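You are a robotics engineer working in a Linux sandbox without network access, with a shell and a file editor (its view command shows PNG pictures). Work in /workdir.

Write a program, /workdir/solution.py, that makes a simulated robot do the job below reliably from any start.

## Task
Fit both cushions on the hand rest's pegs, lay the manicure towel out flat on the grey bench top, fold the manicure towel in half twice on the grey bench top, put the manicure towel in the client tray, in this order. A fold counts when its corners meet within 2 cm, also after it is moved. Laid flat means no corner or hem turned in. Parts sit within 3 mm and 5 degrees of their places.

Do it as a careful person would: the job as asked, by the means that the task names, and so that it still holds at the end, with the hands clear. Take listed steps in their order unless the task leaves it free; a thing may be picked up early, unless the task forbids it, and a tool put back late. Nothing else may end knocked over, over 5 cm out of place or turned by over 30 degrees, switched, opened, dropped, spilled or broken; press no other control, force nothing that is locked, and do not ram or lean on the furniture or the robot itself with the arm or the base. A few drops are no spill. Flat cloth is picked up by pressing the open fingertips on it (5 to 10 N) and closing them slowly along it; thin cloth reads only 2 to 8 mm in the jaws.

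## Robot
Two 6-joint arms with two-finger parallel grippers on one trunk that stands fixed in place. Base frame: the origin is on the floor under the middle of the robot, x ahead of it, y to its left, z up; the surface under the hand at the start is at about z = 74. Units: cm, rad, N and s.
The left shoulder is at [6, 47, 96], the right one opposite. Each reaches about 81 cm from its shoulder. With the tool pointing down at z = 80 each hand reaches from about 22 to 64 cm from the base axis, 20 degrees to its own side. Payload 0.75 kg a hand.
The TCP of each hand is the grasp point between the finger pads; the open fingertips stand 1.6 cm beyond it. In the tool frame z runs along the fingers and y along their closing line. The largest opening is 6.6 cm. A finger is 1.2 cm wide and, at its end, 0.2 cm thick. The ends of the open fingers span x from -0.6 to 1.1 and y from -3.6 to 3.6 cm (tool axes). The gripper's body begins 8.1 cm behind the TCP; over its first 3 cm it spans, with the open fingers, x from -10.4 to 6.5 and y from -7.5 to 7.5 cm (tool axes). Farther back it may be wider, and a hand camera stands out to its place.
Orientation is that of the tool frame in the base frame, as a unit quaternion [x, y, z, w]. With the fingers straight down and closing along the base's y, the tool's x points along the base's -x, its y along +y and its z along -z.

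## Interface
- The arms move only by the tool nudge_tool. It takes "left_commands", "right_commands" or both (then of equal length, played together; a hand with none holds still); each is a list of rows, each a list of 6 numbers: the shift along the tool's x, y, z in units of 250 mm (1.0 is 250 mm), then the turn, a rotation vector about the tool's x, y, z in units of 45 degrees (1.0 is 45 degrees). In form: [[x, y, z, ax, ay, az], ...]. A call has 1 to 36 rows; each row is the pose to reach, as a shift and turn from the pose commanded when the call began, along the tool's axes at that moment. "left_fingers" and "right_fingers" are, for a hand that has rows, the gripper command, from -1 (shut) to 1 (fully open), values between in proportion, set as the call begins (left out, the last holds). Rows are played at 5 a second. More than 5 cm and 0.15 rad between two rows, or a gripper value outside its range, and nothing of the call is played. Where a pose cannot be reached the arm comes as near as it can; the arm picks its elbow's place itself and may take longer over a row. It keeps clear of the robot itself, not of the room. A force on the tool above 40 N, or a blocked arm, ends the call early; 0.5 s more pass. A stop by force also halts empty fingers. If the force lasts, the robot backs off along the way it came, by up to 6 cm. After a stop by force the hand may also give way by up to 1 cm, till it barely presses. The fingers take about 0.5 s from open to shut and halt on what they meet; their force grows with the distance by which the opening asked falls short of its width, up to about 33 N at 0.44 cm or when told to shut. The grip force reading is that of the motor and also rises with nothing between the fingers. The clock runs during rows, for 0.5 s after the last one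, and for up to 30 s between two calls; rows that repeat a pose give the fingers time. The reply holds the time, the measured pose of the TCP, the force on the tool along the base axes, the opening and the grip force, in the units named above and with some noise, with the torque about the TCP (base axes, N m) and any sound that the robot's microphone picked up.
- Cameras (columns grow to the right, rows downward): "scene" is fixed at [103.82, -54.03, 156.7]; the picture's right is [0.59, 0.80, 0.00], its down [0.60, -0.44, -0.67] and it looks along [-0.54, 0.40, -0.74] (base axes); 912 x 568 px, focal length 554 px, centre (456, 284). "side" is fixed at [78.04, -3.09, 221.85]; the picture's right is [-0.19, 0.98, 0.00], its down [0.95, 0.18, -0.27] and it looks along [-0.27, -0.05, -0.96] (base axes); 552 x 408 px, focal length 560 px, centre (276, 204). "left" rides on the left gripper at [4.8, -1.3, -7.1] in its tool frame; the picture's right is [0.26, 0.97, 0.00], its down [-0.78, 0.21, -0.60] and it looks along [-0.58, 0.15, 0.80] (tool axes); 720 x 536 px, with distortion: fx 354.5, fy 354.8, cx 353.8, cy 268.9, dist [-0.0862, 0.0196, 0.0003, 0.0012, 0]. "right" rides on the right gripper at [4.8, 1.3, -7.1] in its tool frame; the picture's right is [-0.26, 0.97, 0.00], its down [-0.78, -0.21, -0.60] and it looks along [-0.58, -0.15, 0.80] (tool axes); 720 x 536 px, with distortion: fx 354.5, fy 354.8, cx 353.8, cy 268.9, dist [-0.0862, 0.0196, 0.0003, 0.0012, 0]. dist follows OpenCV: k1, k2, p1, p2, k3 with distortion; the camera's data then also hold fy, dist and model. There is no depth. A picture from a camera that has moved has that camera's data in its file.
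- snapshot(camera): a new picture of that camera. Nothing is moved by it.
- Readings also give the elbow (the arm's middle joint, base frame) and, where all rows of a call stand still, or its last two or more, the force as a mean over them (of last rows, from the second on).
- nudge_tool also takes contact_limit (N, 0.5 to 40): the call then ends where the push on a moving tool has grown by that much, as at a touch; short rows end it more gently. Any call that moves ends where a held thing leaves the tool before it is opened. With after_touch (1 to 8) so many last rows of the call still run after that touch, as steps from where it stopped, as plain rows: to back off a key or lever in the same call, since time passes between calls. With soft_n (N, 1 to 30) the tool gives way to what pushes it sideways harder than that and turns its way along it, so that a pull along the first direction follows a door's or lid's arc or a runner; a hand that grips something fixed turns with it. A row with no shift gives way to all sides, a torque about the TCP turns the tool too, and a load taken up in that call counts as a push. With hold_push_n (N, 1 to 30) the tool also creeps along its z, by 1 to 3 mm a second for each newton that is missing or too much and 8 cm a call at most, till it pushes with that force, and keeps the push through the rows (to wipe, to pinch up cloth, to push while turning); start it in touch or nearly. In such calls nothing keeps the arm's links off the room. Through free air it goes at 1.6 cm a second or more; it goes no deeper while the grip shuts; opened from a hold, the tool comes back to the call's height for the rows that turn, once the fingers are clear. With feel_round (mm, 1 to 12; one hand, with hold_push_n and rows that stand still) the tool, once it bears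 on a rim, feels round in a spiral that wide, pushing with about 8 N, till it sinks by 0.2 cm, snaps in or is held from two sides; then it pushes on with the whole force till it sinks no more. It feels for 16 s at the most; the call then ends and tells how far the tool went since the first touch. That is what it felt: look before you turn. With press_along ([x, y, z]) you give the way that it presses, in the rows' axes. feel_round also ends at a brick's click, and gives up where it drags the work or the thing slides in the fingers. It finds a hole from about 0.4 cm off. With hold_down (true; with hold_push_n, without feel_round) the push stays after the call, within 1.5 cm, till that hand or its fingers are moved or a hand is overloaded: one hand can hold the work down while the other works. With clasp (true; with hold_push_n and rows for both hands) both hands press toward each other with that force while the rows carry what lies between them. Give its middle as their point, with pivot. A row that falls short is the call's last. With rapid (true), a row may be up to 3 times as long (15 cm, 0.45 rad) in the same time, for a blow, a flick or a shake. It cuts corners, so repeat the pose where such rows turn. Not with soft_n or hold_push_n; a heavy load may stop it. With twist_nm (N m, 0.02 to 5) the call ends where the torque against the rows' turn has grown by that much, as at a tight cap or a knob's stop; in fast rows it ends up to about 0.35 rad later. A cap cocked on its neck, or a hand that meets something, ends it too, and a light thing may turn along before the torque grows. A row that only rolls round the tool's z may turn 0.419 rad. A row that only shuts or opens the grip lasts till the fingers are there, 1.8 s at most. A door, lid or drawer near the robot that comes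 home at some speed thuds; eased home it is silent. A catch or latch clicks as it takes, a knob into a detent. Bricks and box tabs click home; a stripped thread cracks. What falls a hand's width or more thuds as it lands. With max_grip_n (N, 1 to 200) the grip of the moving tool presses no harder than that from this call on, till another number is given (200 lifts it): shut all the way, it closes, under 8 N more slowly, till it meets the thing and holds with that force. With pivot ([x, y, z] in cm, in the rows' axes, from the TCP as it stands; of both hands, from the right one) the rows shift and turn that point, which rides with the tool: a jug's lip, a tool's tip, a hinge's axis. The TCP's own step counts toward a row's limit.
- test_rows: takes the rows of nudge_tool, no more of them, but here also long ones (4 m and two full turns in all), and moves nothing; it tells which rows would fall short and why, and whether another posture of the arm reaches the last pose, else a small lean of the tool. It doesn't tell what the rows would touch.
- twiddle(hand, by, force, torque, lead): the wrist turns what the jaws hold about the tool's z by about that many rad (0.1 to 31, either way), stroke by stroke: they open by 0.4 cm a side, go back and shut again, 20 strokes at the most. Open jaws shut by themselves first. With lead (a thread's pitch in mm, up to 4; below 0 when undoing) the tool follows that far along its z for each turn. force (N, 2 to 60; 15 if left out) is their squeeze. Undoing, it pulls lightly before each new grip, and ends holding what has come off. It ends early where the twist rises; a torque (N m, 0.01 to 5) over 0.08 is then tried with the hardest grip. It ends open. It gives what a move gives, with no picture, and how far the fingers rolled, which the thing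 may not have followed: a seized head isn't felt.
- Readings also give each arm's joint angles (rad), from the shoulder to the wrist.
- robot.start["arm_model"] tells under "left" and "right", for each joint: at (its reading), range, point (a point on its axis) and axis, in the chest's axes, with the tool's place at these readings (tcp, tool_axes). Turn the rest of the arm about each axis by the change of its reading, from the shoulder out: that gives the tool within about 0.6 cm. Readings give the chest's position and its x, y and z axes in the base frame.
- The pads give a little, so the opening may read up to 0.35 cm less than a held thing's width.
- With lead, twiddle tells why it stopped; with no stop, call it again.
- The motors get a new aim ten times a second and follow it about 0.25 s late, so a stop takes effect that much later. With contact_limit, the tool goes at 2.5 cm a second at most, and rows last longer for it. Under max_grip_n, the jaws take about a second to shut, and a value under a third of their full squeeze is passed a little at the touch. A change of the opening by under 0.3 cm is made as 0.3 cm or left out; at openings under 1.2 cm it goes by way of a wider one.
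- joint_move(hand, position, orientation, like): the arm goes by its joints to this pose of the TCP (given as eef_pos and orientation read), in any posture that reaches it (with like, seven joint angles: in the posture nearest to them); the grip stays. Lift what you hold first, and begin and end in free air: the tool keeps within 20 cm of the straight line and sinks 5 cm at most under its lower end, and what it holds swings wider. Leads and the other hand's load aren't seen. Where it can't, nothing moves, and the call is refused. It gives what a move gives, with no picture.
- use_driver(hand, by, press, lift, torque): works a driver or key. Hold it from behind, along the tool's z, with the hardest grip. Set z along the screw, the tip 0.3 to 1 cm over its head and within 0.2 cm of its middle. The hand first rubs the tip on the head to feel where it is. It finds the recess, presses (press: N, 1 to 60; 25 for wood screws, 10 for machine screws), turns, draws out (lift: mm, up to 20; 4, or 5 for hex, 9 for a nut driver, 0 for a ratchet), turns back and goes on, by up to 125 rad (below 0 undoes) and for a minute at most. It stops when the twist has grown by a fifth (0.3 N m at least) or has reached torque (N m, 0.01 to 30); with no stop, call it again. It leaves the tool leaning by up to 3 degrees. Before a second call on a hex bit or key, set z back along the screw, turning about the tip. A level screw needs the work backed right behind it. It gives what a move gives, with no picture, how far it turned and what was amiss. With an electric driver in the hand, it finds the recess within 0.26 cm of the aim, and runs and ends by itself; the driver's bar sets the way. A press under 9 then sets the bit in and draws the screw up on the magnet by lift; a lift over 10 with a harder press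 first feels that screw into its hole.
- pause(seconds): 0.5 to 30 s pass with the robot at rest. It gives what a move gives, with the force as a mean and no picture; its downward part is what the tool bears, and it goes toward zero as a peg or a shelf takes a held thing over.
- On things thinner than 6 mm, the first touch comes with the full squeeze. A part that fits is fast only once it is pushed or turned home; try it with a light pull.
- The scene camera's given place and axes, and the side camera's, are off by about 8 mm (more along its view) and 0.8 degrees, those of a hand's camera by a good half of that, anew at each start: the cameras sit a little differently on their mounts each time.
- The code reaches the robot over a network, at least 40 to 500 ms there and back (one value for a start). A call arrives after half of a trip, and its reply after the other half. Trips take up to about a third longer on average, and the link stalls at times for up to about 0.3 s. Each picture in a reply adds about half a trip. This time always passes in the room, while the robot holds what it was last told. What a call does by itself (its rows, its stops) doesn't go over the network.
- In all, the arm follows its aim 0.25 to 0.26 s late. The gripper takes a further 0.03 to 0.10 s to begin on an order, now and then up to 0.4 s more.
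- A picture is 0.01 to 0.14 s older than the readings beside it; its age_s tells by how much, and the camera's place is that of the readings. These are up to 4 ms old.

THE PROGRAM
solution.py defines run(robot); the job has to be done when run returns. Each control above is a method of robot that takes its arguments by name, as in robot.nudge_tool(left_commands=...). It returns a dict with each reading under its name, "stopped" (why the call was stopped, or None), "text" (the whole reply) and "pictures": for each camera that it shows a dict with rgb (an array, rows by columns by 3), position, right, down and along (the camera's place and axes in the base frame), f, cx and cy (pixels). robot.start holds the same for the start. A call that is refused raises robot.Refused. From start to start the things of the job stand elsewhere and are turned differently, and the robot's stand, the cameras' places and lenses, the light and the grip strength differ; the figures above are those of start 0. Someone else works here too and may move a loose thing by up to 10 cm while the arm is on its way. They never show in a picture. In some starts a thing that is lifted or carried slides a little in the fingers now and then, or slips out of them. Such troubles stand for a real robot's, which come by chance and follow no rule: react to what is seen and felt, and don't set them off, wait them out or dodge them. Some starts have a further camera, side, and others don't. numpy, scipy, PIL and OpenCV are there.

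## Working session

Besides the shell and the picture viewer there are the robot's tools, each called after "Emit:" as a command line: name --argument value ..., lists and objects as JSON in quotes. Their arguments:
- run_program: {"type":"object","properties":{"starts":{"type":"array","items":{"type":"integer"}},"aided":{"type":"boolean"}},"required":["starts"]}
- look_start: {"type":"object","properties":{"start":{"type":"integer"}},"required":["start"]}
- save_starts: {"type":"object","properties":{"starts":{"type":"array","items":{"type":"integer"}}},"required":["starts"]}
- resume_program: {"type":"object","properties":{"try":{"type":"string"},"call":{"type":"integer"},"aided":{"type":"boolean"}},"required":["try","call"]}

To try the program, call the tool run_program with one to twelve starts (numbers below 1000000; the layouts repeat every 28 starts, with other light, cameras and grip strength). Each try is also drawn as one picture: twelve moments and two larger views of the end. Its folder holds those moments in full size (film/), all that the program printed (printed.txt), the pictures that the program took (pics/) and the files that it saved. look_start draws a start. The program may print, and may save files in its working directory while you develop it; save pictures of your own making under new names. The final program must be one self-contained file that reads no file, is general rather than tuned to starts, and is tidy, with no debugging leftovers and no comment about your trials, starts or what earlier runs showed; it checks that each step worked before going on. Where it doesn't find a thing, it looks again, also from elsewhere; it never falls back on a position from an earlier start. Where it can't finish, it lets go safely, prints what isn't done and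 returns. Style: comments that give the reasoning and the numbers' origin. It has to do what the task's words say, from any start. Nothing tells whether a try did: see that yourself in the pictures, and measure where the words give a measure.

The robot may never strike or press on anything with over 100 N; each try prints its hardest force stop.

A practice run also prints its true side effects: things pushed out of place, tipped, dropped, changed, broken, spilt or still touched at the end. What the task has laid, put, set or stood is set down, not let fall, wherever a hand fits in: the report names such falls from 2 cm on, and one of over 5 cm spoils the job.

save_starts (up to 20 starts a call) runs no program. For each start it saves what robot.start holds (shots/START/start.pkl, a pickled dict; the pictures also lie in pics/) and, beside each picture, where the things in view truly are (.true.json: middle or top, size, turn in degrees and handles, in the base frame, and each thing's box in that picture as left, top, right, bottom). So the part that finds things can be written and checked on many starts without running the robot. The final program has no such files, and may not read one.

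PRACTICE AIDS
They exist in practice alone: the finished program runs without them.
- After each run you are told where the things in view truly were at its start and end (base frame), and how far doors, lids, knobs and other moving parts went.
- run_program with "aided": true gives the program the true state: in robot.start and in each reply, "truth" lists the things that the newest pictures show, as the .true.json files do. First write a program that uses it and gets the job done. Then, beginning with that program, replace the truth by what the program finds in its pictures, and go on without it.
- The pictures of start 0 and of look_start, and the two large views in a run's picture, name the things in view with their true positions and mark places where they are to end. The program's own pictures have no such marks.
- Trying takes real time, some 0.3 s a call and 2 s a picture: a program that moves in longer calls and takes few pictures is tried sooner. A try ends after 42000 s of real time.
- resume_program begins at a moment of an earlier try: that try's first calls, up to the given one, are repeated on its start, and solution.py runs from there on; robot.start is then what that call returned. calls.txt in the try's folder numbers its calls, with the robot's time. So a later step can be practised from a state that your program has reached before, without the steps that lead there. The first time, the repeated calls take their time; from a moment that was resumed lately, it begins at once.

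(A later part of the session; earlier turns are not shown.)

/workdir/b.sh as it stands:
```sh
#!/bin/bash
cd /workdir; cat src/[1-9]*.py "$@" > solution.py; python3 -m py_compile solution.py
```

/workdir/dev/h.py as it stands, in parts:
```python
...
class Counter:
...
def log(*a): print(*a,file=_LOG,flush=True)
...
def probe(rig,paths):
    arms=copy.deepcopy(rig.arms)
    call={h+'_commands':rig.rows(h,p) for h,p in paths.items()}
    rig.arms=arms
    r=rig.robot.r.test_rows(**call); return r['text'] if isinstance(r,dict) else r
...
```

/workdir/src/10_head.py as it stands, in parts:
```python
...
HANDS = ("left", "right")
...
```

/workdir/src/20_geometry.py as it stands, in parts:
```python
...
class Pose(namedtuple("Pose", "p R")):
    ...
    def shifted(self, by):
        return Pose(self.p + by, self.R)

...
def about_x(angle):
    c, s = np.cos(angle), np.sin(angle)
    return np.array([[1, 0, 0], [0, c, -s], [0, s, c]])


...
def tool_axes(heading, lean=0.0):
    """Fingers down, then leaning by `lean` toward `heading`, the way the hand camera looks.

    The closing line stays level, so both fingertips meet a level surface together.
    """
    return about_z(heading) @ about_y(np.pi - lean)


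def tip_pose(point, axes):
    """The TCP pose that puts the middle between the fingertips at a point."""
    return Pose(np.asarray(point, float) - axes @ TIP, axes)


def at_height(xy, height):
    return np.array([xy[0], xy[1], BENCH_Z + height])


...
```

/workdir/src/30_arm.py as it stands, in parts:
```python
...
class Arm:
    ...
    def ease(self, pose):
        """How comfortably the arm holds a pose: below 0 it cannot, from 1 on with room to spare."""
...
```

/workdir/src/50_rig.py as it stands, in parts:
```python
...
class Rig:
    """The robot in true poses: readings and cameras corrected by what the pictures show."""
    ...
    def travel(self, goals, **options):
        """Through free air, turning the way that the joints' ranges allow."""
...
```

```bash
cd /workdir && cat src/82_sight.py src/87_fold.py src/88_tray.py src/90_run.py
```

```text
# ---------------------------------------------------------------- seeing the towel

Patch = namedtuple("Patch", "place half flaw")  # a rectangle of cloth and how far its edge strays
Tip = namedtuple("Tip", "place outward")        # a corner of the cloth and the way that it points
FREE_RAY = unit(np.array([0, -0.42, 1]))    # the middle of the band that the fingers leave free


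def view_pose(rig, hand, xy, heading, distance, lean=0.0):
    """The tool pose that shows a place on the bench clear of the fingers."""
    at = rig.arms[hand].mount.apply(distance * FREE_RAY)
    return reach_pose(rig, hand, at_height(xy, 0), tool_axes(heading, lean), at)


def look_down(rig, spots, distance, lean=0.0):
    """Each hand's view of its spot, given as place and heading."""
    rig.rise(list(spots), 11)
    rig.travel({hand: view_pose(rig, hand, *spot, distance, lean) for hand, spot in spots.items()},
               grips={hand: MAX_OPENING for hand in spots})
    return {hand: rig.look(hand) for hand in spots}


def towel_edge(view, height=0.2):
    """The towel's outline in a view as places on the bench, but for where something hides it."""
    tint = cv2.GaussianBlur(view.rgb @ np.float32(TINTS["towel"]), (0, 0), 0.7)
    rest = cv2.dilate(view.mask("brass") * (view.blue < -0.45) | view.mask("cushion"), np.ones((9, 9)))
    edge = [np.zeros((0, 2))]
    for contour in view.contours("towel"):
        points, outward = snap_to_edge(contour, tint)
        # A contact shadow is dark only for some pixels, a finger for many.
        true = np.max([sample(view.brightness, points + k * outward) for k in (5, 12)], 0) > DARK
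        true &= sample(view.fingers | rest, points + 3 * outward) == 0
        true &= ((contour > 4) & (contour < view.size - 5)).all(1)
        if true.sum() > 20:
            edge.append(view.on_plane(points[true], height))
    edge = np.concatenate(edge)
    return edge[((edge > SEARCH_AREA[0] - 5) & (edge < SEARCH_AREA[1] + 5)).all(1)]


def towel_spots(view, margin):
    """Places on a 1 cm grid that are covered by the towel, up to `margin` inside its outline."""
    xs, ys = (np.arange(low, high) for low, high in zip(*SEARCH_AREA))
    pixels, seen = view.pixels(grid(xs, ys, [BENCH_Z + 1]))
    covered = seen & (sample(view.mask("towel"), pixels) > 0)
    depth = distance_transform_edt(covered.reshape(len(xs), len(ys))).ravel()
    return grid(xs, ys)[depth >= np.clip(depth.max(), 2, margin)]


def gap_under(view, xy):
    """The height of the lowest point of a towel that hangs over a place, seen from the side.

    Each ray counts where it passes the plumb line.  The picture ends 26 cm over the bench.
    """
    rays = view.rays(max(view.contours("towel"), key=len, default=np.zeros((0, 2))))
    reach = rays[:, :2] @ (xy - view.pose.p[:2]) / norm(rays[:, :2]) ** 2
    points = view.pose.p + reach[:, None] * rays
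    return np.min(points[norm(points[:, :2] - xy) < 15, 2] - BENCH_Z, initial=26)


def find_tip(points, near, within):
    """The tip of an outline near a roughly known one; it points along the middle of its flanks."""
    points = points[norm(points - near.place) < within + 4.5]
    close = points[norm(points - near.place) < within]
    if len(close) < 20:
        raise Failed("the towel's tip is not where it should be")
    place = close[np.argmax(close @ direction(near.outward))]
    flanks = points[np.abs(norm(points - place) - 3.5) < 1.0] - place
    if len(flanks) < 2:
        return Tip(place, near.outward)
    turns = wrap(np.arctan2(-flanks[:, 1], -flanks[:, 0]) - near.outward)
    return Tip(place, near.outward + (turns.min() + turns.max()) / 2)


def fit_patch(points, place, half, spread=1.0, scales=(4, 2, 0.7, 0.25)):
    """The rectangle that an outline follows, from a guess of its place and half sizes."""
    points = points[box_distance(unplaced(place, points), half) < 10]
    if len(points) < 100:
        raise Failed("the towel is not where it was laid")
    values = {"place": np.array(place, float), "half": np.array(half, float)}

    def misfit(values, scale):
        return box_distance(unplaced(values["place"], points), values["half"])
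    robust_fit([(["place", "half"], misfit)], values,
               {"place": (values["place"], PLACE_PRIOR), "half": (values["half"], spread)}, scales)
    # Ten edge points are under 1 cm of outline; fewer may be specks.
    flaw = np.sort(np.abs(misfit(values, 1)))[-10]
    log("  patch", values["place"][:2], "%.1f" % np.degrees(values["place"][2]), 2 * values["half"], len(points), np.percentile(misfit(values, 1), [0.5, 5, 50, 95, 99.5]), "flaw %.2f" % flaw)  # DEBUG
    return Patch(values["place"], values["half"], flaw)


def survey_patch(rig, place, half, distance, height):
    """A rectangle of cloth seen from over both of its ends, and each hand's part of its outline.

    The cameras sit 15 degrees round on the hands; the lean puts them right over the edges.
    """
    spots = {hand: (placed(place, np.array([0, side(hand) * (half[1] - 2)])),
                    place[2] - side(hand) * np.radians(105)) for hand in HANDS}
    views = look_down(rig, spots, distance, lean=-0.12)
    edges = {hand: towel_edge(view, height) for hand, view in views.items()}
    # Seen at a slant from the other end, raised edges would be misplaced.
    edges = {hand: edge[side(hand) * unplaced(place, edge)[:, 1] > -4] for hand, edge in edges.items()}
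    return fit_patch(np.concatenate(list(edges.values())), place, half), edges


def refit_patch(patch, points, scales=(0.7, 0.25)):
    """A patch moved onto a part of its outline, as one hand has seen it."""
    return fit_patch(points, patch.place, patch.half, spread=0.03, scales=scales)


def corner_of(patch, x, y, inset=0.0):
    """A patch's corner by the signs of its x and y, or a point that far inside it."""
    return placed(patch.place, (patch.half - inset / np.sqrt(2)) * [x, y])


def find_flaps(rig, view):
    """Up to two tips of the cloth that lies beyond the hands, the right one first.

    A tip is the outermost point for a wide fan of directions; each comes with their middle.
    """
    middle = (rig.tips("left") + rig.tips("right"))[:2] / 2
    points = np.r_[towel_edge(view) - middle, [[0, 0]]]
    points = points[norm(points) < 36]
    angles = np.radians(np.arange(-75, 76, 3))
    outermost = points[np.argmax(points @ direction(angles), 0)]
    tips = []
    for fan in sorted(norm(outermost[:, None] - outermost) < 1.2, key=sum, reverse=True):
        tip = outermost[fan].mean(0)
        if fan.sum() >= 4 and tip[0] > 9 and all(norm(middle + tip - t.place) > 6 for t in tips):
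            tips.append(Tip(middle + tip, angles[fan].mean()))
    log("  flaps", view.camera, [(t.place - middle, int(np.degrees(t.outward))) for t in tips])  # DEBUG
    return sorted(tips[:2], key=lambda tip: tip.place[1])


def hem_contrast(view, start, way):
    """How clearly a thin line shows on the towel for 10 cm from a place on, about along a way.

    The line is the side of a hem that lies on other cloth.
    """
    light = np.log(view.rgb.mean(-1) + 6)
    cloth = cv2.morphologyEx(view.mask("towel"), cv2.MORPH_CLOSE, np.ones((5, 5), np.uint8))
    along, across = np.linspace(1, 11, 72)[:, None], np.arange(-2, 2, 0.06)
    best = 0.0
    for skew in np.arange(-0.25, 0.26, 0.02):
        offsets = (across + skew * along)[..., None]
        points = start + along[..., None] * way + offsets * way[::-1] * [1, -1]
        pixels = view.pixels(np.dstack([points, np.full(offsets.shape, BENCH_Z + 0.3)]))[0]
        strips = sample(light, pixels).reshape(6, -1, len(across)).mean(1)
        lines = gaussian_filter1d(strips, 7, axis=1) - gaussian_filter1d(strips, 1, axis=1)
        on_cloth = sample(cloth, pixels).reshape(6, -1, len(across)).all(1)
        lines *= gaussian_filter1d(on_cloth * 1.0, 7, axis=1) > 0.98
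        best = max(best, np.abs(np.median(lines, 0))[18:-18].max())
    return best


def upper_flap(view, tips):
    """The side of the flap that lies on top: from the notch between the tips its hem runs on."""
    right, left = tips["right"].place, tips["left"].place
    middle, to_left, gap = (left + right) / 2, unit(left - right), norm(left - right)
    edge = np.r_[towel_edge(view), [middle]]
    between = edge[(norm(edge - middle) < 0.6 * gap) & (np.abs((edge - middle) @ to_left) < 0.4 * gap)]
    notch = between[np.argmin(between @ (to_left[::-1] * [1, -1]))]
    ring = edge[np.abs(norm(edge - notch) - 3) < 1] - notch
    scores = {}
    for hand, tip in tips.items():
        flank = ring[side(hand) * ring @ to_left > 0]
        way = -unit(flank.mean(0) if len(flank) else tip.place - notch)
        # A hem that faces away from the camera hardly shows even if it is on top.
        facing = side(hand) * way[::-1] * [-1, 1] @ unit(view.pose.p[:2] - notch)
        scores[hand] = hem_contrast(view, notch, way) - 0.012 * np.clip(3 * facing, 0, 1)
        log("  hem", hand, notch - middle, "%.0f %.3f %.2f" % (np.degrees(angle_of(way)), hem_contrast(view, notch, way), facing))  # DEBUG
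    return max(scores, key=scores.get)


# ---------------------------------------------------------------- folding
#
# Both hands pinch the line of a fold at its ends and lift it, so that the halves hang side by
# side with their hems level; then the doubled cloth is laid down like a single sheet.

STRIP_HALF = np.array([6.9, TOWEL_LONG / 2])    # a fold's bend takes up about 4 mm
PACKET_HALF = np.array([7.05, TOWEL_LONG / 4])
RAIL = grid([-3, 3], [-7.5, 7.5], [-8.1])  # the widest part of a gripper, which carries its fingers


def fold_stations(rig, pinches, yaw, width):
    """A function for both hands' poses round a middle, the pinched line lying across `yaw`.

    Each tool may tip about that line, which does not change its pinch: by `tilt`, or as
    near to that as the arm reaches with the gripper's body clear of the bench.
    """
    def station(xy, height, yaw=yaw, tilt=0, to_line=about_z(-yaw)):
        poses = {}
        for hand, pose in pinches.items():
            arm = rig.arms[hand]
            point = at_height(xy + side(hand) * width / 2 * direction(yaw + np.pi / 2), height)
            options = [tip_pose(point, about_z(yaw) @ about_y(-angle) @ to_line @ pose.R)
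                       for angle in np.radians(sorted(range(-66, 67, 3), key=lambda a: abs(a - tilt)))]
            options = [p for p in options if p.apply(RAIL)[:, 2].min() > BENCH_Z + 1]
            enough = min(0.3, max(map(arm.ease, options)) - 0.05)
            poses[hand] = next(p for p in options if arm.ease(p) > enough)
        return poses
    return station


def lift_fold(rig, pinches, yaw, height, pull):
    """Lift the pinched line and pull it taut; the function for its stations."""
    middle = (rig.tips("left") + rig.tips("right"))[:2] / 2
    width = norm(pinches["left"].apply(TIP) - pinches["right"].apply(TIP))
    loose = fold_stations(rig, pinches, yaw, width)
    carry(rig, [loose(middle, 4), loose(middle, height - 1)], 1.5)
    carry(rig, [fold_stations(rig, pinches, yaw, width + pull)(middle, height)], 0.5)
    rig.hold(HANDS, 3)
    tw(rig, "  hanging")  # DEBUG
    check_hold(rig, HANDS)
    return fold_stations(rig, pinches, yaw, span(rig))


def strip_pinches(place, lean):
    """The poses that pinch a strip across its middle: left at the fold, right at the hems.

    The hands stand back to back, 10 degrees apart so that their cameras clear each other.
    """
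    spots = {hand: at_height(placed(place, np.array([-side(hand) * (STRIP_HALF[0] - 1.35), 0])), 0)
             for hand in HANDS}
    return {"left": tip_pose(spots["left"], tool_axes(place[2] + np.pi, -lean - np.radians(10))),
            "right": tip_pose(spots["right"], tool_axes(place[2], lean))}


def best_strip_pinches(rig, place):
    """The poses for pinching a strip that are the easiest and most upright, and their score."""
    options = ((lean, strip_pinches(place, lean)) for lean in np.radians([-5, 0, -10, 5, 10, 15, 20]))
    return max(((min(0.5, *(rig.arms[hand].ease(poses[hand]) for hand in HANDS)) - 0.8 * max(lean, 0), poses)
                for lean, poses in options), key=lambda option: option[0])


def place_for_strip(rig, room):
    """Where the strip is best pinched.  That leaves little choice: a gripper has to fit in
    between it and the robot, and both hands have to reach its middle nearly upright.
    """
    middles = grid(np.arange(max(room.edge + 0.8, 29), max(room.edge + 2, 36), 0.4) + STRIP_HALF[0],
                   np.arange(room.sheet[1], -2, 0.6))
    middles = middles[(middles + STRIP_HALF + [1.3, 0.8] < room.rest).any(1)]
    middle = max(middles, key=lambda xy: best_strip_pinches(rig, np.r_[xy, 0])[0] - 0.01 * xy[1])
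    log("  strip at", middle - [STRIP_HALF[0], 0], "ease %.2f" % best_strip_pinches(rig, np.r_[middle, 0])[0], "lean %.0f" % np.degrees(np.arcsin(best_strip_pinches(rig, np.r_[middle, 0])[1]["right"].R[0, 2])))  # DEBUG
    return np.r_[middle, 0]


def first_fold(rig, room, sheet, edges):
    """Fold the flat towel along its length; the strip, its fold toward the robot."""
    place = place_for_strip(rig, room)
    for _ in range(3):
        pinches = pinch_sheet(rig, {hand: refit_patch(sheet, edges[hand]) for hand in HANDS}, 0.0)
        if holds(rig, HANDS):
            break
        unpinch(rig, HANDS, EDGE_OPENING)
        sheet, edges, curls = survey_sheet(rig, sheet.place)
        if curls != []:
            raise Failed("a missed pinch has rumpled the towel")
    else:
        raise Failed("the fingers do not get hold of the flat towel")
    station = lift_fold(rig, pinches, sheet.place[2], 18, pull=1.2)
    end = np.array([place[0] - STRIP_HALF[0] + 1.2, room.sheet[1]])
    lay(rig, lambda distance, height: station(end + [distance, 0], height, 0), 12.2, ramp=10)
    if place[1] > end[1] + 0.3:     # there it has to be drawn, as the rest is in the way of the lay
        carry(rig, [station(np.array([end[0], place[1]]), 0.8, 0)], 1.2)
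    release(rig, HANDS)
    return survey_strip(rig, place)


def survey_strip(rig, place):
    strip = survey_patch(rig, place, STRIP_HALF, 25, 0.3)[0]
    tw(rig, "strip")  # DEBUG
    # Hems that miss each other by 2 cm make the strip 1 cm wider.
    if abs(strip.half[0] - STRIP_HALF[0]) > 0.5 or abs(strip.half[1] - STRIP_HALF[1]) > 0.7 or strip.flaw > 1.5:
        raise Failed("the first fold's corners do not meet")
    return strip


def pinch_strip(rig, strip):
    """Pinch both layers of the strip across its middle."""
    ease, pinches = best_strip_pinches(rig, strip.place)
    log("  ease %.2f" % ease, [rig.arms[h].ease(pinches[h]) for h in HANDS])  # DEBUG
    # The left hand goes first: where both lean toward the robot, it stands under the right one.
    rig.travel({"left": pinches["left"].shifted(4 * UP), "right": pinches["right"].shifted([0, -16, 10])},
               grips={hand: EDGE_OPENING for hand in HANDS}, max_grip_n=33)
    press(rig, "left", pinches["left"])
    rig.move("right", pinches["right"].shifted([0.7, 0, 4]))
    press(rig, "right", pinches["right"])
    # Closed half way, the fingers push up both layers in a hump.  Closing on along the bench
    # would squeeze the lower one out again, so the right hand first rises by a few mm.
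    rig.hold(HANDS, 4, {hand: 2.0 for hand in HANDS}, max_grip_n=12)
    hover(rig, "right", 0.45)
    shut(rig, HANDS)


def second_fold(rig, strip):
    """Fold the strip across its length; the packet, its last fold to the right."""
    pinch_strip(rig, strip)
    tw(rig, "  pinched")  # DEBUG
    if not holds(rig, HANDS):   # the other hand's ridge would stay in the strip, so no second try
        raise Failed("the fingers do not get hold of the once folded towel")
    upright = strip_pinches(strip.place, np.radians(-3))
    station = lift_fold(rig, upright, strip.place[2] + np.pi / 2, 24, pull=1.3)
    # Nearer than x = 38.3 the left gripper would come too close to the robot's stand.
    end = np.array([max(strip.place[0], 38.3), strip.place[1] - 10.5])
    lay(rig, lambda distance, height: station(end + [0, distance], height, np.pi / 2, tilt=38),
        18.6, ramp=11, over=1.2, end=1.0)
    release(rig, HANDS)
    part_hands(rig)
    rig.park(["left"])
    return survey_packet(rig, even_up(rig, np.r_[end + [0, PACKET_HALF[1] - 1.3], 0]), 0.0)


def fold_pose(xy, height, yaw, tilt):
    """The right hand astride the last fold of a packet, its fingers tilted toward the hems."""
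    return tip_pose(at_height(xy, height), about_z(yaw) @ about_x(tilt) @ tool_axes(0))


def grip_fold(rig, place, inset, tilt):
    """Grip the middle of a packet's last fold, which stands up in a ridge; the packet's place.

    The fingertips stay 1 cm over the bench and so leave the layers under them alone.
    """
    for opening in (3.8, 4.8):
        spot = placed(place, np.array([0, -7]))
        edge = towel_edge(look_down(rig, {"right": (spot, place[2])}, 26)["right"], 0.8)
        place = fit_patch(edge, place, PACKET_HALF, spread=0.1).place
        tw(rig, "packet before grip")  # DEBUG
        pose = fold_pose(placed(place, np.array([0, inset - PACKET_HALF[1]])), 1.0 + 0.3 * tilt,
                         place[2], tilt)
        rig.travel({"right": pose.shifted(-5 * pose.R[:, 2])}, grips={"right": opening}, max_grip_n=33)
        rig.settle("right", pose.shifted(-2 * pose.R[:, 2]), 0.2)
        rig.move("right", pose, speed=0.5)
        rig.hold(["right"], 3, {"right": 0}, max_grip_n=33)
        log("  gripped", rig.tips("right") - pose.apply(TIP), rig.arms["right"].opening)  # DEBUG
        if holds(rig, ["right"]):
            return place
        release(rig, ["right"])
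    raise Failed("the fingers do not get hold of the folded towel")


def even_up(rig, place):
    """Draw the packet's upper half back level with the lower one; its new place.

    Laid down, the upper half overhangs by 0.5 to 1 cm.  Taken upright and tipped over while
    the packet is drawn along, the fold pulls that half taut first.
    """
    place = grip_fold(rig, place, 0.9, 0.1)
    start, outward = rig.tips("right")[:2], direction(place[2] - np.pi / 2)
    rig.move("right", *[fold_pose(start + gone * outward, height, place[2], tilt) for gone, height, tilt
                        in ((1.0, 2.3, 0.5), (2.5, 4.6, 1.15), (4.5, 1.4, 0.75))], speed=1.2)
    release(rig, ["right"])
    return place + np.r_[3.5 * outward, 0]


def survey_packet(rig, place, floor):
    """The twice folded towel, if its layers lie on each other.

    Corners that miss each other make steps in the outline; the outermost points toward
    either side of the diagonal are the two that lie farthest apart.
    """
    outward = bearing(rig, "right", place)
    heading = outward + wrap(place[2] - outward, np.pi)
    spot = placed(place, np.array([0, 3])) - 2 * direction(heading)
    edge = towel_edge(look_down(rig, {"right": (spot, heading)}, 38)["right"], floor + 0.4)
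    packet = fit_patch(edge, place, PACKET_HALF)
    near = edge[norm(edge - corner_of(packet, 1, 1)) < 5]
    if len(near) < 20:
        raise Failed("the folded towel's corners are not to be seen")
    ends = [near[np.argmax(near @ direction(packet.place[2] + angle))] for angle in np.radians([17, 73])]
    tw(rig, "packet est %.2f" % norm(ends[0] - ends[1]))  # DEBUG
    # The outline puts them some 0.2 cm farther apart than they are.
    if norm(ends[0] - ends[1]) > 2.2 or np.abs(packet.half - PACKET_HALF).max() > 0.6 or packet.flaw > 1.5:
        raise Failed("the folded towel's corners do not meet")
    return packet


# ---------------------------------------------------------------- into the tray

TOW_INSET, TOW_TILT = 1.4, 0.52     # the grip on the fold: how far inside it, and its tilt


def draw_in(rig, place, tray):
    """Draw the packet over the rim by its fold, low, so that its layers never hang apart.

    It swings in behind the hand like a trailer, about a point 13 cm back on its middle line,
    and the hand turns along with it.  Returns where it should then lie.
    """
    start = rig.tips("right")[:2]
    trailing = angle_of(start - tray[:2])
    for _ in range(4):  # the end depends on how the packet arrives, and that on the end
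        end = tray[:2] - (PACKET_HALF[1] - TOW_INSET) * direction(trailing)
        length, axle, poses = norm(end - start), start + 13 * direction(place[2] + np.pi / 2), []
        for gone in np.linspace(0, length, int(length / 2)):
            xy = start + gone * unit(end - start)
            trailing = angle_of(axle - xy)
            axle = xy + 13 * direction(trailing)
            height = min(1.3 + 0.35 * gone, TRAY_RIM + 2.4, 1.5 + 0.75 * (length - gone))
            poses.append(fold_pose(xy, height, trailing - np.pi / 2, TOW_TILT))
    log("  draw", end, "yaw", np.degrees(wrap(trailing - tray[2], np.pi)), min(rig.arms["right"].ease(p) for p in poses))  # DEBUG
    rig.move("right", *poses, speed=2)
    check_hold(rig, ["right"])
    return np.r_[tray[:2], trailing - np.pi / 2]


def put_in_tray(rig, room, packet):
    """Bring the packet into the tray and see that it lies inside, still folded."""
    move_tray(rig, room, lambda: room.tray_aside, 3.0)
    place = draw_in(rig, grip_fold(rig, packet.place, TOW_INSET, TOW_TILT), room.tray)
    release(rig, ["right"])
    tw(rig, "drawn")  # DEBUG
    packet = survey_packet(rig, place, TRAY_FLOOR)
    room.tray, expected = None, room.tray   # the towel may have drawn it along
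    locate_tray(rig, room, expected)
    corners = np.array([corner_of(packet, x, y) for x, y in grid([-1, 1], [-1, 1])])
    log("  inside", box_distance(unplaced(room.tray, corners), TRAY_HALF))  # DEBUG
    if box_distance(unplaced(room.tray, corners), TRAY_HALF).max() > 0.3:
        raise Failed("the towel lies on the tray's rim")
    return packet


# ---------------------------------------------------------------- the job

def do_towel(rig, room):
    """Spread, fold and stow the towel; after any mishap it is taken up anew as a heap."""
    for _ in range(6):
        try:
            take_long_edge(rig, room)
            sheet, edges = flatten(rig, room)
            checkpoint(rig, "flat", room=vars(room), sheet=tuple(sheet), edges=edges)  # DEBUG
            strip = first_fold(rig, room, sheet, edges)
            checkpoint(rig, "strip", room=vars(room), strip=tuple(strip))  # DEBUG
            packet = second_fold(rig, strip)
            checkpoint(rig, "packet", room=vars(room), packet=tuple(packet))  # DEBUG
            return put_in_tray(rig, room, packet)
        except Failed as trouble:
            print("Starting over with the towel:", trouble)
            start_over(rig, room, trouble)  # DEBUG
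            let_go(rig, room)
    raise Failed("the towel is not folded and in the tray")


def put_tray_back(rig, room, packet):
    """Slide the tray to where it stood, gripping it clear of the towel in it."""
    if room.tray_home is None:
        return
    cloth = np.zeros((0, 2))
    if packet is not None:
        outline = placed(packet.place, rectangle(packet.half, 12)[0].reshape(-1, 2))
        corners = [corner_of(packet, x, y) for x, y in grid([-1, 1], [-1, 1])]
        cloth = unplaced(room.tray, np.r_[outline, corners])
    move_tray(rig, room, lambda: room.tray_home, 1.5, cloth)


def run(robot):
    rig, room, packet = Rig(robot), None, None
    step = "the cushions are not fitted and the towel is not folded"
    try:
        calibrate(rig)
        fit_cushions(rig)
        rig.park()
        step = "the towel is not folded and in the tray"
        room = Room(rig)
        checkpoint(rig, "cush", room=vars(room))  # DEBUG
        packet = do_towel(rig, room)
    except Failed as trouble:
        print(f"Not done: {step} ({trouble}).")
    try:
        if room is not None:
            put_tray_back(rig, room, packet)
        rig.park()
        tw(rig, "end")  # DEBUG
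    except Failed as trouble:
        print(f"Not done: the tray is not back in its place ({trouble}).")
```

```bash
cd /workdir && cat src/85_spread.py
```

```text
# ---------------------------------------------------------------- spreading the towel
#
# Hung from any point, the towel ends below in a corner; hung from that one, in the opposite
# corner.  Held by these two it hangs in two flaps, whose tips are the other corners.  One
# hand changes over to such a tip, and the towel hangs open from a long edge.

CORNER_PINCHES = ((3.5, 5.0), (3.0, 4.2), (4.0, 5.5))   # how far inside a tip, and the opening
# The hands' headings that leave the cloth between them untwisted.  It leaves a pinched corner
# at the back of the left hand and at the front of the right one.
BY_DIAGONAL = {"left": np.pi / 2, "right": np.pi / 2}
BY_LONG_EDGE = {"left": np.pi / 4, "right": 3 * np.pi / 4}
BY_HEM = {"left": -np.pi / 2, "right": np.pi / 2}


def pinch_heap(rig, hand):
    """Pinch the towel, however it lies, on the side that is nearest to a hand's shoulder."""
    def nearest(view):
        spots = towel_spots(view, 4.0)
        return min(spots, key=lambda spot: norm(spot - rig.arms[hand].shoulder[:2]), default=None)
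    for _ in range(4):
        spot = next((s for s in map(nearest, views_from_anywhere(rig)) if s is not None), None)
        if spot is None:
            raise Failed("the towel is not to be seen")
        # With the fingers leaning by 30 degrees an arm reaches 68 cm.
        if hand == "left" and norm(spot - rig.arms[hand].shoulder[:2]) > 66:
            return False
        heading = bearing(rig, hand, spot)
        rig.park([other(hand)])
        spot = nearest(look_down(rig, {hand: (spot + 2 * direction(heading), heading)}, 32)[hand])
        log("heap", hand, spot)  # DEBUG
        if spot is not None and pinch(rig, hand, spot, heading, 5.5, stiffness=0.3):
            return True
        rig.park([hand])
    raise Failed("the fingers do not get hold of the towel")


def take_heap(rig, room):
    """The towel in the left hand; if that cannot reach it, the right one draws it over first."""
    for _ in range(3):
        if pinch_heap(rig, "left"):
            return
        pinch_heap(rig, "right")
        rig.rise(["right"], 12, speed=1.5)
        rig.travel({"right": reach_pose(rig, "right", at_height((room.lane, 2), 12))}, speed=2.5)
        rig.move("right", reach_pose(rig, "right", at_height((room.lane, 4), 1.5)), speed=1.5)
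        release(rig, ["right"])
        rig.park(["right"])
        tw(rig, "fetched")  # DEBUG
    raise Failed("the towel stays out of the left hand's reach")


def pinch_tip(rig, hand, tip, within=9.0, lean=0.0):
    """Look closely at a tip that is known to within some cm, and pinch it."""
    for depth, opening in CORNER_PINCHES:
        spot = (tip.place - 4 * direction(tip.outward), bearing(rig, hand, tip.place))
        tip = find_tip(towel_edge(look_down(rig, {hand: spot}, 25, lean / 2)[hand]), tip, within)
        log(" tip", hand, tip.place, "%.0f" % np.degrees(tip.outward))  # DEBUG
        heading = tip.outward if hand == "left" else tip.outward + np.pi
        if pinch(rig, hand, tip.place - depth * direction(tip.outward), heading, opening, lean=lean):
            return
    raise Failed("the fingers do not get hold of the towel's tip")


def dip(rig, room, heading, height):
    """Hang the towel from the left hand and draw its lowest tip out along the lane.

    The tip touches on a shallow ramp, so that it trails flat and clear of the other cloth,
    which still hangs.  Returns the hanging length and that tip.
    """
    def hold_at(y, height):
        return reach_pose(rig, "left", at_height((room.lane, y), height), tool_axes(heading))
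    rig.rise(HANDS, 14, speed=2)
    level_views = (rig.gaze("right", at_height((room.lane, -6), 12), np.radians(angle), lean, 36)
                   for lean in (0.95, 0.8) for angle in (90, 105, 120))
    rig.travel({"left": hold_at(-6, height),
                "right": max(level_views, key=lambda pose: min(rig.arms["right"].ease(pose), 0.5))},
               grips={"right": MAX_OPENING})
    for _ in range(4):
        rig.hold(["left"], 4)
        check_hold(rig, ["left"])
        gap = gap_under(rig.look("right"), rig.tips("left")[:2])
        length = rig.tips("left")[2] - BENCH_Z - gap
        if 2.5 < gap < 18:  # clear of the bench, and near the camera's own height
            break
        rig.move("left", hold_at(-6, np.clip(length + 12, 18, 54)))
    tw(rig, "hang %.1f" % length)  # DEBUG
    ramp = ((-6, 1.5), (4, -3.2), (14, -8), (19, -8.5))
    rig.move("left", *[hold_at(y, max(length + over, 3)) for y, over in ramp], speed=2.5)
    check_hold(rig, ["left"])
    edge = towel_edge(rig.look("right"))
    tw(rig, "dipped")  # DEBUG
    if len(edge) < 20:
        raise Failed("the trailing towel is not to be seen")
    return length, Tip(edge[edge[:, 1].argmin()], -np.pi / 2)


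def take_diagonal(rig, room, by_tip):
    """From a hold in the left hand, on a tip or anywhere, to two opposite corners."""
    for count in range(7):
        heading = BY_DIAGONAL["left"] if by_tip else -np.pi / 2
        length, tip = dip(rig, room, heading, 50 if by_tip else 33)
        log("dip", count, tip.place, "%.1f" % length)  # DEBUG
        # Pinched at a corner the towel hangs by 36 to 42 cm, unless it is still caught in itself.
        if by_tip and length > 36.5 - 0.5 * count:
            pinch_tip(rig, "right", tip, lean=0.6)
            return
        end = (room.lane, np.clip(19 + 0.8 * (length - 8), 22, room.lane_end))
        rig.move("left", reach_pose(rig, "left", at_height(end, 1.2), tool_axes(heading)), speed=2.5)
        if not by_tip:
            move_tray(rig, room, lambda: room.tray_aside, 2.0)
            tw(rig, "tray aside")  # DEBUG
        release(rig, ["left"])
        pinch_tip(rig, "left", tip)
        by_tip = True
    raise Failed("the towel does not hang from a corner")


def corner_station(rig, middle, width, headings):
    """Both hands' poses for holding two corners on either side of a point."""
    return {hand: reach_pose(rig, hand, middle + [0, side(hand) * width / 2, 0], tool_axes(headings[hand]))
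            for hand in HANDS}


def hoist(rig, room, headings):
    """Lift the towel clear of the bench with both hands and pull it taut; their distance."""
    width = min(span(rig) - 0.5, 34)
    rig.rise(HANDS, 15, speed=2)
    rig.travel(corner_station(rig, at_height(room.sheet + [9, 0], 36), width, headings), speed=2)
    stretch(rig)
    tw(rig, "  up %.1f" % span(rig))  # DEBUG
    return span(rig)


def shake_out(rig, length, end, way, headings, slack, short=0.0):
    """Shake the hoisted towel, which hangs by `length`, and lay it down, going `way` along x.

    The hands stop `short` before and over their end.
    """
    def station(distance, height):
        middle = at_height(end - [way * max(distance, short), 0], max(height, short))
        return corner_station(rig, middle, width, headings)
    width = span(rig) - slack
    shake(rig)
    lay(rig, station, length, ramp=8 - 2 * min(way, 0), speed=3.2)


def change_over(rig, room):
    """Lay down the towel that hangs from its diagonal, and move one hand to the upper flap's tip.

    False if it shows no flaps.
    """
    end = np.array([max(room.edge + 4.5, 27.5), room.sheet[1]])
    shake_out(rig, 22, end, -1, BY_DIAGONAL, slack=1.5)
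    views = {camera: rig.look(camera) for camera in rig.fixed_cameras}
    found = max((find_flaps(rig, view) for view in views.values()), key=len)
    checkpoint(rig, "M", room=vars(room))  # DEBUG
    if not found:
        return False
    if len(found) == 1:
        hand, tip = "left" if found[0].place[1] > end[1] else "right", found[0]
    else:
        tips = {"right": found[0], "left": found[1]}
        hand = upper_flap(views["scene"], tips)
        tip = tips[hand]
    log("upper", hand)  # DEBUG
    if hand == "left":  # its flap is hard to reach: draw it up to 5 cm short of the rest
        closer = np.array([0, np.clip(min(room.rest[1] - 5, 12.5) - tip.place[1], 0, 10)])
        carry(rig, [{h: rig.pose(h).shifted(np.r_[closer, 0.3]) for h in HANDS}], 1.5)
        tip = Tip(tip.place + closer, tip.outward)
    release(rig, [hand])
    pinch_tip(rig, hand, tip, within=5)
    tw(rig, "adjacent")  # DEBUG
    return True


def take_long_edge(rig, room):
    """From a heap to the towel hoisted by the two ends of a long edge.

    Pinched 3.5 cm inside its corners, the diagonal spans 41.4 cm, a long edge 34.8 and a
    short one 22.6; along an edge the bends round the fingers take up to 5 cm of that.
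    """
    take_heap(rig, room)
    for count in range(5):
        take_diagonal(rig, room, by_tip=count > 0)
        checkpoint(rig, "diag", room=vars(room))  # DEBUG
        if hoist(rig, room, BY_DIAGONAL) > 39 and change_over(rig, room):
            if hoist(rig, room, BY_LONG_EDGE) > 26.5:
                return
        rig.hold(["right"], 3, {"right": MAX_OPENING})
        rig.move("right", rig.pose("right").shifted([0, -12, 6]))
    raise Failed("the hands do not get the ends of a long edge")


# ---------------------------------------------------------------- laying it flat
#
# Corners that hung free come down flat, those that were pinched anyhow do not.  So the towel
# is laid with its free hem near the robot, taken up neatly along that hem and laid once more.

SHEET_HALF = np.array([TOWEL_SHORT, TOWEL_LONG]) / 2
EDGE_OPENING = 5.2      # for a pinch at an edge of the spread towel
LIP = 1.4               # the cloth left outside a pinch along the hem, for a fingertip to stand on
HEM_HANG = 22.6         # from such a pinch to the far hem; part of the ridge hangs out of the jaws
Curl = namedtuple("Curl", "hand tip depth")     # a corner that is turned in by some depth


def survey_sheet(rig, place, short=0.75):
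    """The towel as it lies, each hand's part of its outline, and its curled corners.

    Those are `short` cm or more off their places.  The towel is flat if there are none;
    where more than its corners is amiss, they are None.
    """
    sheet, edges = survey_patch(rig, place, SHEET_HALF, 30, 0.2)
    # A hem that is turned in by 1 cm takes that much from the outline.
    if sheet.flaw > 3.5 or np.abs(sheet.half - SHEET_HALF).max() > 0.45:
        return sheet, edges, None
    curls = []
    for hand, edge in edges.items():
        own = refit_patch(sheet, edge)
        inside = -box_distance(unplaced(own.place, edge), own.half)
        for x in (-1, 1):
            tip = Tip(corner_of(own, x, side(hand)), own.place[2] + np.arctan2(side(hand), x))
            gaps = norm(edge - tip.place)
            log("  corner", hand, x, "%.2f %.2f" % (gaps.min(), inside[gaps < gaps.min() + 1].max()))  # DEBUG
            # A flat tip shows to within 0.3 cm.  One that is only hidden leaves no cut across it.
            if gaps.min() > short and inside[gaps < gaps.min() + 1].max() > 0.4:
                curls.append(Curl(hand, tip, gaps.min()))
    explained = 0.7 * max((curl.depth for curl in curls), default=0)
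    return sheet, edges, curls if sheet.flaw < 1.05 + explained else None


def uncurl(rig, curl):
    """Turn a corner out and press it flat; False if the hand cannot get at it.

    The shut fingers hover inside the curl and open along the corner's diagonal, which moves
    one of them outward at an even height.
    """
    hand, outward = curl.hand, direction(curl.tip.outward)
    last = 0.7 + MAX_OPENING / 2    # from here the outer finger stands 0.7 cm inside the tip
    first = max(last, 2 * curl.depth + 1.2)
    try:
        pose = level_pose(rig, hand, curl.tip.place - last * outward, curl.tip.outward + np.pi / 2,
                          MAX_OPENING, period=np.pi, stiffness=5)
    except Failed:
        return False
    along = pose.R[:2, 1] @ outward
    if abs(along) < 0.97 or clearance(pose, MAX_OPENING, [rest_obstacle(rig)]) < 0.7:
        return False
    start = pose.shifted(np.r_[(last - first) * outward, 0])
    rig.rise([hand], 10)
    rig.travel({hand: start.shifted(10 * UP)}, grips={hand: 0.3})
    rig.settle(hand, start.shifted(1.6 * UP), 0.2)
    rig.move(hand, start.shifted(0.4 * UP), speed=0.4)
    bear(rig, hand, start.apply(TIP), rows=6)
    hover(rig, hand, 0.5)
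    rig.hold([hand], 4, {hand: MAX_OPENING})
    rig.move(hand, Pose(np.r_[pose.p[:2], rig.pose(hand).p[2]], pose.R), speed=0.5)
    tw(rig, "  skimmed")  # DEBUG
    bear(rig, hand, pose.apply(TIP), roll=-0.03 * along, rows=10)
    tw(rig, "  pressed")  # DEBUG
    rig.move(hand, rig.pose(hand).shifted(5 * UP), speed=1.0)
    return True


def pinch_sheet(rig, patches, line):
    """Pinch both short edges `line` cm beyond their middles, each as its own hand has seen it."""
    pinches = {}
    for hand, own in patches.items():
        xy = placed(own.place, np.array([line, side(hand) * (own.half[1] - 2)]))
        pinches[hand] = level_pose(rig, hand, xy, own.place[2] - side(hand) * np.pi / 2, EDGE_OPENING,
                                   stiffness=5)
    rig.travel({hand: pose.shifted(6 * UP) for hand, pose in pinches.items()},
               grips={hand: EDGE_OPENING for hand in HANDS}, max_grip_n=33)
    for hand in HANDS:
        press(rig, hand, pinches[hand])
    shut(rig, HANDS)
    tw(rig, "  pinched")  # DEBUG
    return pinches


def near_corners(edges):
    """For each hand the whole towel as its near corner suggests, and whether that hem is flat."""
    patches, flat = {}, True
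    for hand, edge in edges.items():
        signs = np.array([-1, side(hand)])
        tip = edge[np.argmax(edge @ signs)]
        guess = Patch(np.r_[tip - signs * SHEET_HALF, 0], SHEET_HALF, np.inf)
        own = refit_patch(guess, edge[norm(edge - tip) < 11], scales=(2, 0.7, 0.25))
        square = own.flaw < 1.4 and abs(own.place[2]) < 0.5    # a small curl leaves room to pinch
        patches[hand], flat = own if square else guess, flat and square
    hem = norm(corner_of(patches["left"], -1, 1) - corner_of(patches["right"], -1, -1))
    log("  hem %.1f" % hem, flat)  # DEBUG
    if hem < 24:
        raise Failed("the towel has not opened out")
    return patches, flat and abs(hem - TOWEL_LONG) < 2


def lay_away(rig, room, headings):
    """Lay the hoisted towel down with its free hem near the robot; its place."""
    hem = np.array([max(room.edge + 6, 29.5), room.sheet[1] - 1.5])
    # Stopping short keeps the left gripper's body over the cushions.
    shake_out(rig, HEM_HANG + 1, hem + [22, 0], 1, headings, slack=0.5, short=4)
    release(rig, HANDS)
    return np.r_[hem + [SHEET_HALF[0], 0], 0]


def lay_sheet(rig, room, pinches):
    """Lift the towel by the ridge along its near hem and lay it out flat; its place."""
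    def station(xy, height, width, tilt=0.0):
        return {hand: reach_pose(rig, hand, at_height(xy + [0, side(hand) * width / 2], height),
                                 about_y(tilt) @ square[hand]) for hand in HANDS}
    square = {hand: about_z(-wrap(angle_of(pose.R[:, 1]), np.pi)) @ pose.R for hand, pose in pinches.items()}
    end = room.sheet + [LIP + 8, 0]
    rig.rise(HANDS, 4, speed=1.5)
    carry(rig, [station(end + [3, 0], 28, span(rig) - 0.8)], 2)
    stretch(rig)
    width = span(rig)
    tw(rig, "  up")  # DEBUG
    shake(rig)
    # The fingers land backing off by 1 cm and pointing toward the robot, so that the lip of
    # cloth under them lands that way too.  Then they tip over onto it and stroke the ridge out.
    lay(rig, lambda distance, height: station(end + [distance - 1, 0], max(height, 2), width, 0.2 * (height < 9)),
        HEM_HANG, ramp=7, speed=3.2)
    carry(rig, [station(end - [0.3, 0], 0.9, width, 0.2), station(end, 0.5, width, -0.08)], 0.7)
    tw(rig, "  down")  # DEBUG
    unpinch(rig, HANDS, 4.0, stroke=6.5)
    return np.r_[room.sheet + [SHEET_HALF[0], 0], 0]


def flatten(rig, room):
    """From the towel hoisted by a long edge to the flat one's patch and outlines.

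    A corner or hem that lies under the towel can stay so however often it is laid.  Then the
    towel is turned round, which also turns it over and brings that part on top.
    """
    place, neat_lays = lay_away(rig, room, BY_LONG_EDGE), 0
    for _ in range(8):
        sheet, edges, curls = survey_sheet(rig, place)
        tw(rig, "sheet %s" % (curls and [(c.hand, round(c.depth, 2)) for c in curls]))  # DEBUG
        checkpoint(rig, "rough%d" % _, room=vars(room), sheet=tuple(sheet), edges=edges, place=place)  # DEBUG
        if curls and sum(uncurl(rig, curl) for curl in curls):
            sheet, edges, curls = survey_sheet(rig, place, short=1.0)   # turned out, a tip may stand up
            tw(rig, "sheet %s" % (curls and [(c.hand, round(c.depth, 2)) for c in curls]))  # DEBUG
        if curls == []:
            return sheet, edges
        patches, flat_hem = near_corners(edges)
        pinches = pinch_sheet(rig, patches, LIP + EDGE_OPENING / 2 - SHEET_HALF[0])
        if not holds(rig, HANDS):
            unpinch(rig, HANDS, EDGE_OPENING)
        elif flat_hem and neat_lays < (1 if curls else 2):
            place, neat_lays = lay_sheet(rig, room, pinches), neat_lays + 1
        else:
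            hoist(rig, room, BY_HEM)
            place, neat_lays = lay_away(rig, room, BY_HEM), 0
    raise Failed("a corner or hem stays turned in")
```

```bash
cd /workdir && cat > dev/m2.py <<'EOF'
@guarded
def run(robot):
    rig=Rig(Counter(robot))
    for h in HANDS: rig.values[h+' joints']=0*rig.values[h+' joints']
    arm=rig.arms['left']
    rig.travel({'left':tip_pose(at_height((38,0),18),tool_axes(np.pi,-0.2)),'right':tip_pose([30,-36,98],tool_axes(0))})
    first=True
    for y,h,lean,tilt in [(-4,0.5,l,0) for l in (0,-10,-20,-25,-30)]+[(-8,0.5,-25,0),(0,0.5,-25,0),(-4,1.6,-25,0),(-4,4,-25,0),(-4,8,-25,0),(-14.5,1,-7,-33),(-14.5,1,-7,-20),(-6,9,-7,0)]:
        def pose(x): return tip_pose(at_height((x,y),h),about_x(np.radians(tilt))@tool_axes(np.pi,np.radians(lean)))
        def test(x): return probe(rig,{'left':[pose(x).shifted([1,0,3]),pose(x)]})
        out=[]; texts=set()
        for x in np.arange(26,38,0.5):
            t=test(x); out.append(t)
        if first: log(out[0]); log(out[-1]); first=False
        log(y,h,lean,tilt,''.join('x' if ('ow 2' in t or 'ows 1' in t or '2:' in t) else '.' for t in out),''.join('x' if arm.ease(pose(x))<0 else '.' for x in np.arange(26,38,0.5)))
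        pickle.dump(out,open('t_%s_%s_%s_%s.pkl'%(y,h,lean,tilt),'wb'))
EOF
./b.sh dev/h.py dev/f.py dev/m2.py; grep -a "out of reach" runs/086_start*/printed.txt; cat runs/086_start64/log.txt | grep -a -n -A14 "strip at" | cut -c1-220 | tail -40
```

```text
runs/086_start56/printed.txt:   [455] left hand out of reach, approached as far as the arm can
runs/086_start56/printed.txt:   [458] left hand out of reach, approached as far as the arm can
runs/086_start56/printed.txt:   [459] left hand out of reach, approached as far as the arm can
runs/086_start56/printed.txt:   [460] left hand out of reach, approached as far as the arm can
runs/086_start64/printed.txt:   [455] left hand out of reach, approached as far as the arm can
runs/086_start64/printed.txt:   [456] left hand out of reach, approached as far as the arm can
runs/086_start64/printed.txt:   [457] left hand out of reach, approached as far as the arm can
runs/086_start64/printed.txt:   [458] left hand out of reach, approached as far as the arm can
runs/086_start64/printed.txt:   [459] left hand out of reach, approached as far as the arm can
runs/086_start64/printed.txt:   [460] left hand out of reach, approached as far as the arm can
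runs/086_start64/printed.txt:   [461] left hand out of reach, approached as far as the arm can
runs/086_start64/printed.txt:   [462] left hand out of reach, approached as far as the arm can
runs/086_start64/printed.txt:   [463] left hand out of reach, approached as far as the arm can
137:  strip at [33.4  -3.87] ease 0.26 lean 15
138-  patch [41.46 -4.38] 2.3 [27.69 39.71] 577 [-0.17 -0.13  0.    0.08  0.11] flaw 0.16
139-  patch [40.41 -4.39] 2.8 [27.71 39.71] 548 [-0.61 -0.27  0.04  0.22  0.26] flaw 0.52
140-  press left [0.13 0.05 0.26] level 0.5 roll 0.3 head -88 lean 0
141-  press right [-0.03 -0.02  0.5 ] level -0.4 roll -0.1 head -267 lean 0
142-  shut ('left', 'right') [0.25, 0.22]
143-  pinched n432 t647 w3121 jaws 0.25 0.22 | (29.3 -24.2 0.1) (27.5 15.5 0.1) (50.8 16.7 0.7) (52.2 -22.4 1.1) open 0.88 top 1.8
144-  hanging n436 t654 w3159 jaws 0.22 0.22 | (41.1 -23.7 5.7) (38.8 16.0 5.9) (40.9 16.0 6.3) (42.9 -22.6 6.5) open 0.09 top 19.7 D 2.26 2.14 39.77 38.65 39.71 38.82
145-  lay start n440 t660 w3192 jaws 0.22 0.22 | (54.1 -23.8 1.0) (52.5 15.9 1.0) (55.1 16.0 1.5) (55.8 -22.8 1.7) open 0.1 top 14.8 D 2.09 2.65 39.73 38.81 39.82 38.85
146-  laid n443 t664 w3218 jaws 0.22 0.22 | (46.0 -23.6 0.5) (45.1 16.1 0.1) (45.3 16.2 0.8) (45.9 -22.8 1.4) open 0.49 top 2.3 D 1.21 0.73 39.71 39.01 39.81 38.93
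147-  patch [40.05 -3.97] 0.8 [14.03 39.82] 1422 [-0.42 -0.32 -0.    0.47  0.59] flaw 0.58
148-strip n451 t672 w3246 jaws 6.52 6.61 | (46.6 -22.7 0.5) (44.8 16.7 0.1) (45.0 16.7 0.8) (46.4 -21.9 1.3) open 0.51 top 1.6 D 1.15 0.73 39.44 38.63 39.43 38.65
149-== checkpoint strip call 451
150-  ease 0.25 [np.float64(0.45516332231668244), np.float64(0.5152129558851943)]
151-  press left [0.26 0.34 0.81] level -0.4 roll -0.2 head -179 lean 25
```

Emit:
run_program --starts '[64]' --aided true

```text
start 64: the program ran to its end; ended at 33 s after 313 calls; force stops 0; side effects: none; picture: runs/088_start64/film.png
truly, at the start (base frame, cm): cushion middle [30.9, 33.1, 75.8], turned -152.0 degrees; cushion middle [40.3, 19.7, 75.8], turned -74.0 degrees; manicure towel middle [45.0, -3.1, 76.1], its own corners [[45.1, 3.9, 74.2], [35.5, -2.3, 74.1], [52.1, -9.1, 74.1], [46.8, 4.4, 76.4]], 25% lying open; grey bench top top [53.0, -5.0, 74.0], turned -90.0 degrees; tray top [52.7, -36.5, 74.4], turned -105.0 degrees; hand rest middle [49.0, 29.5, 77.1], turned -90.0 degrees; client tray middle [52.7, -36.5, 75.1], turned -105.0 degrees
truly, at the end (base frame, cm): cushion middle [30.9, 33.1, 75.8], turned -152.0 degrees; cushion middle [40.3, 19.7, 75.8], turned -74.0 degrees; manicure towel middle [45.0, -3.1, 76.1], its own corners [[45.1, 3.9, 74.2], [35.5, -2.3, 74.1], [52.1, -9.1, 74.1], [46.8, 4.4, 76.4]], 25% lying open; grey bench top top [53.0, -5.0, 74.0], turned -90.0 degrees; tray top [52.7, -36.5, 74.4], turned -105.0 degrees; client tray middle [52.7, -36.5, 75.1], turned -105.0 degrees; hand rest middle [49.0, 29.5, 77.1], turned -90.0 degrees
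```

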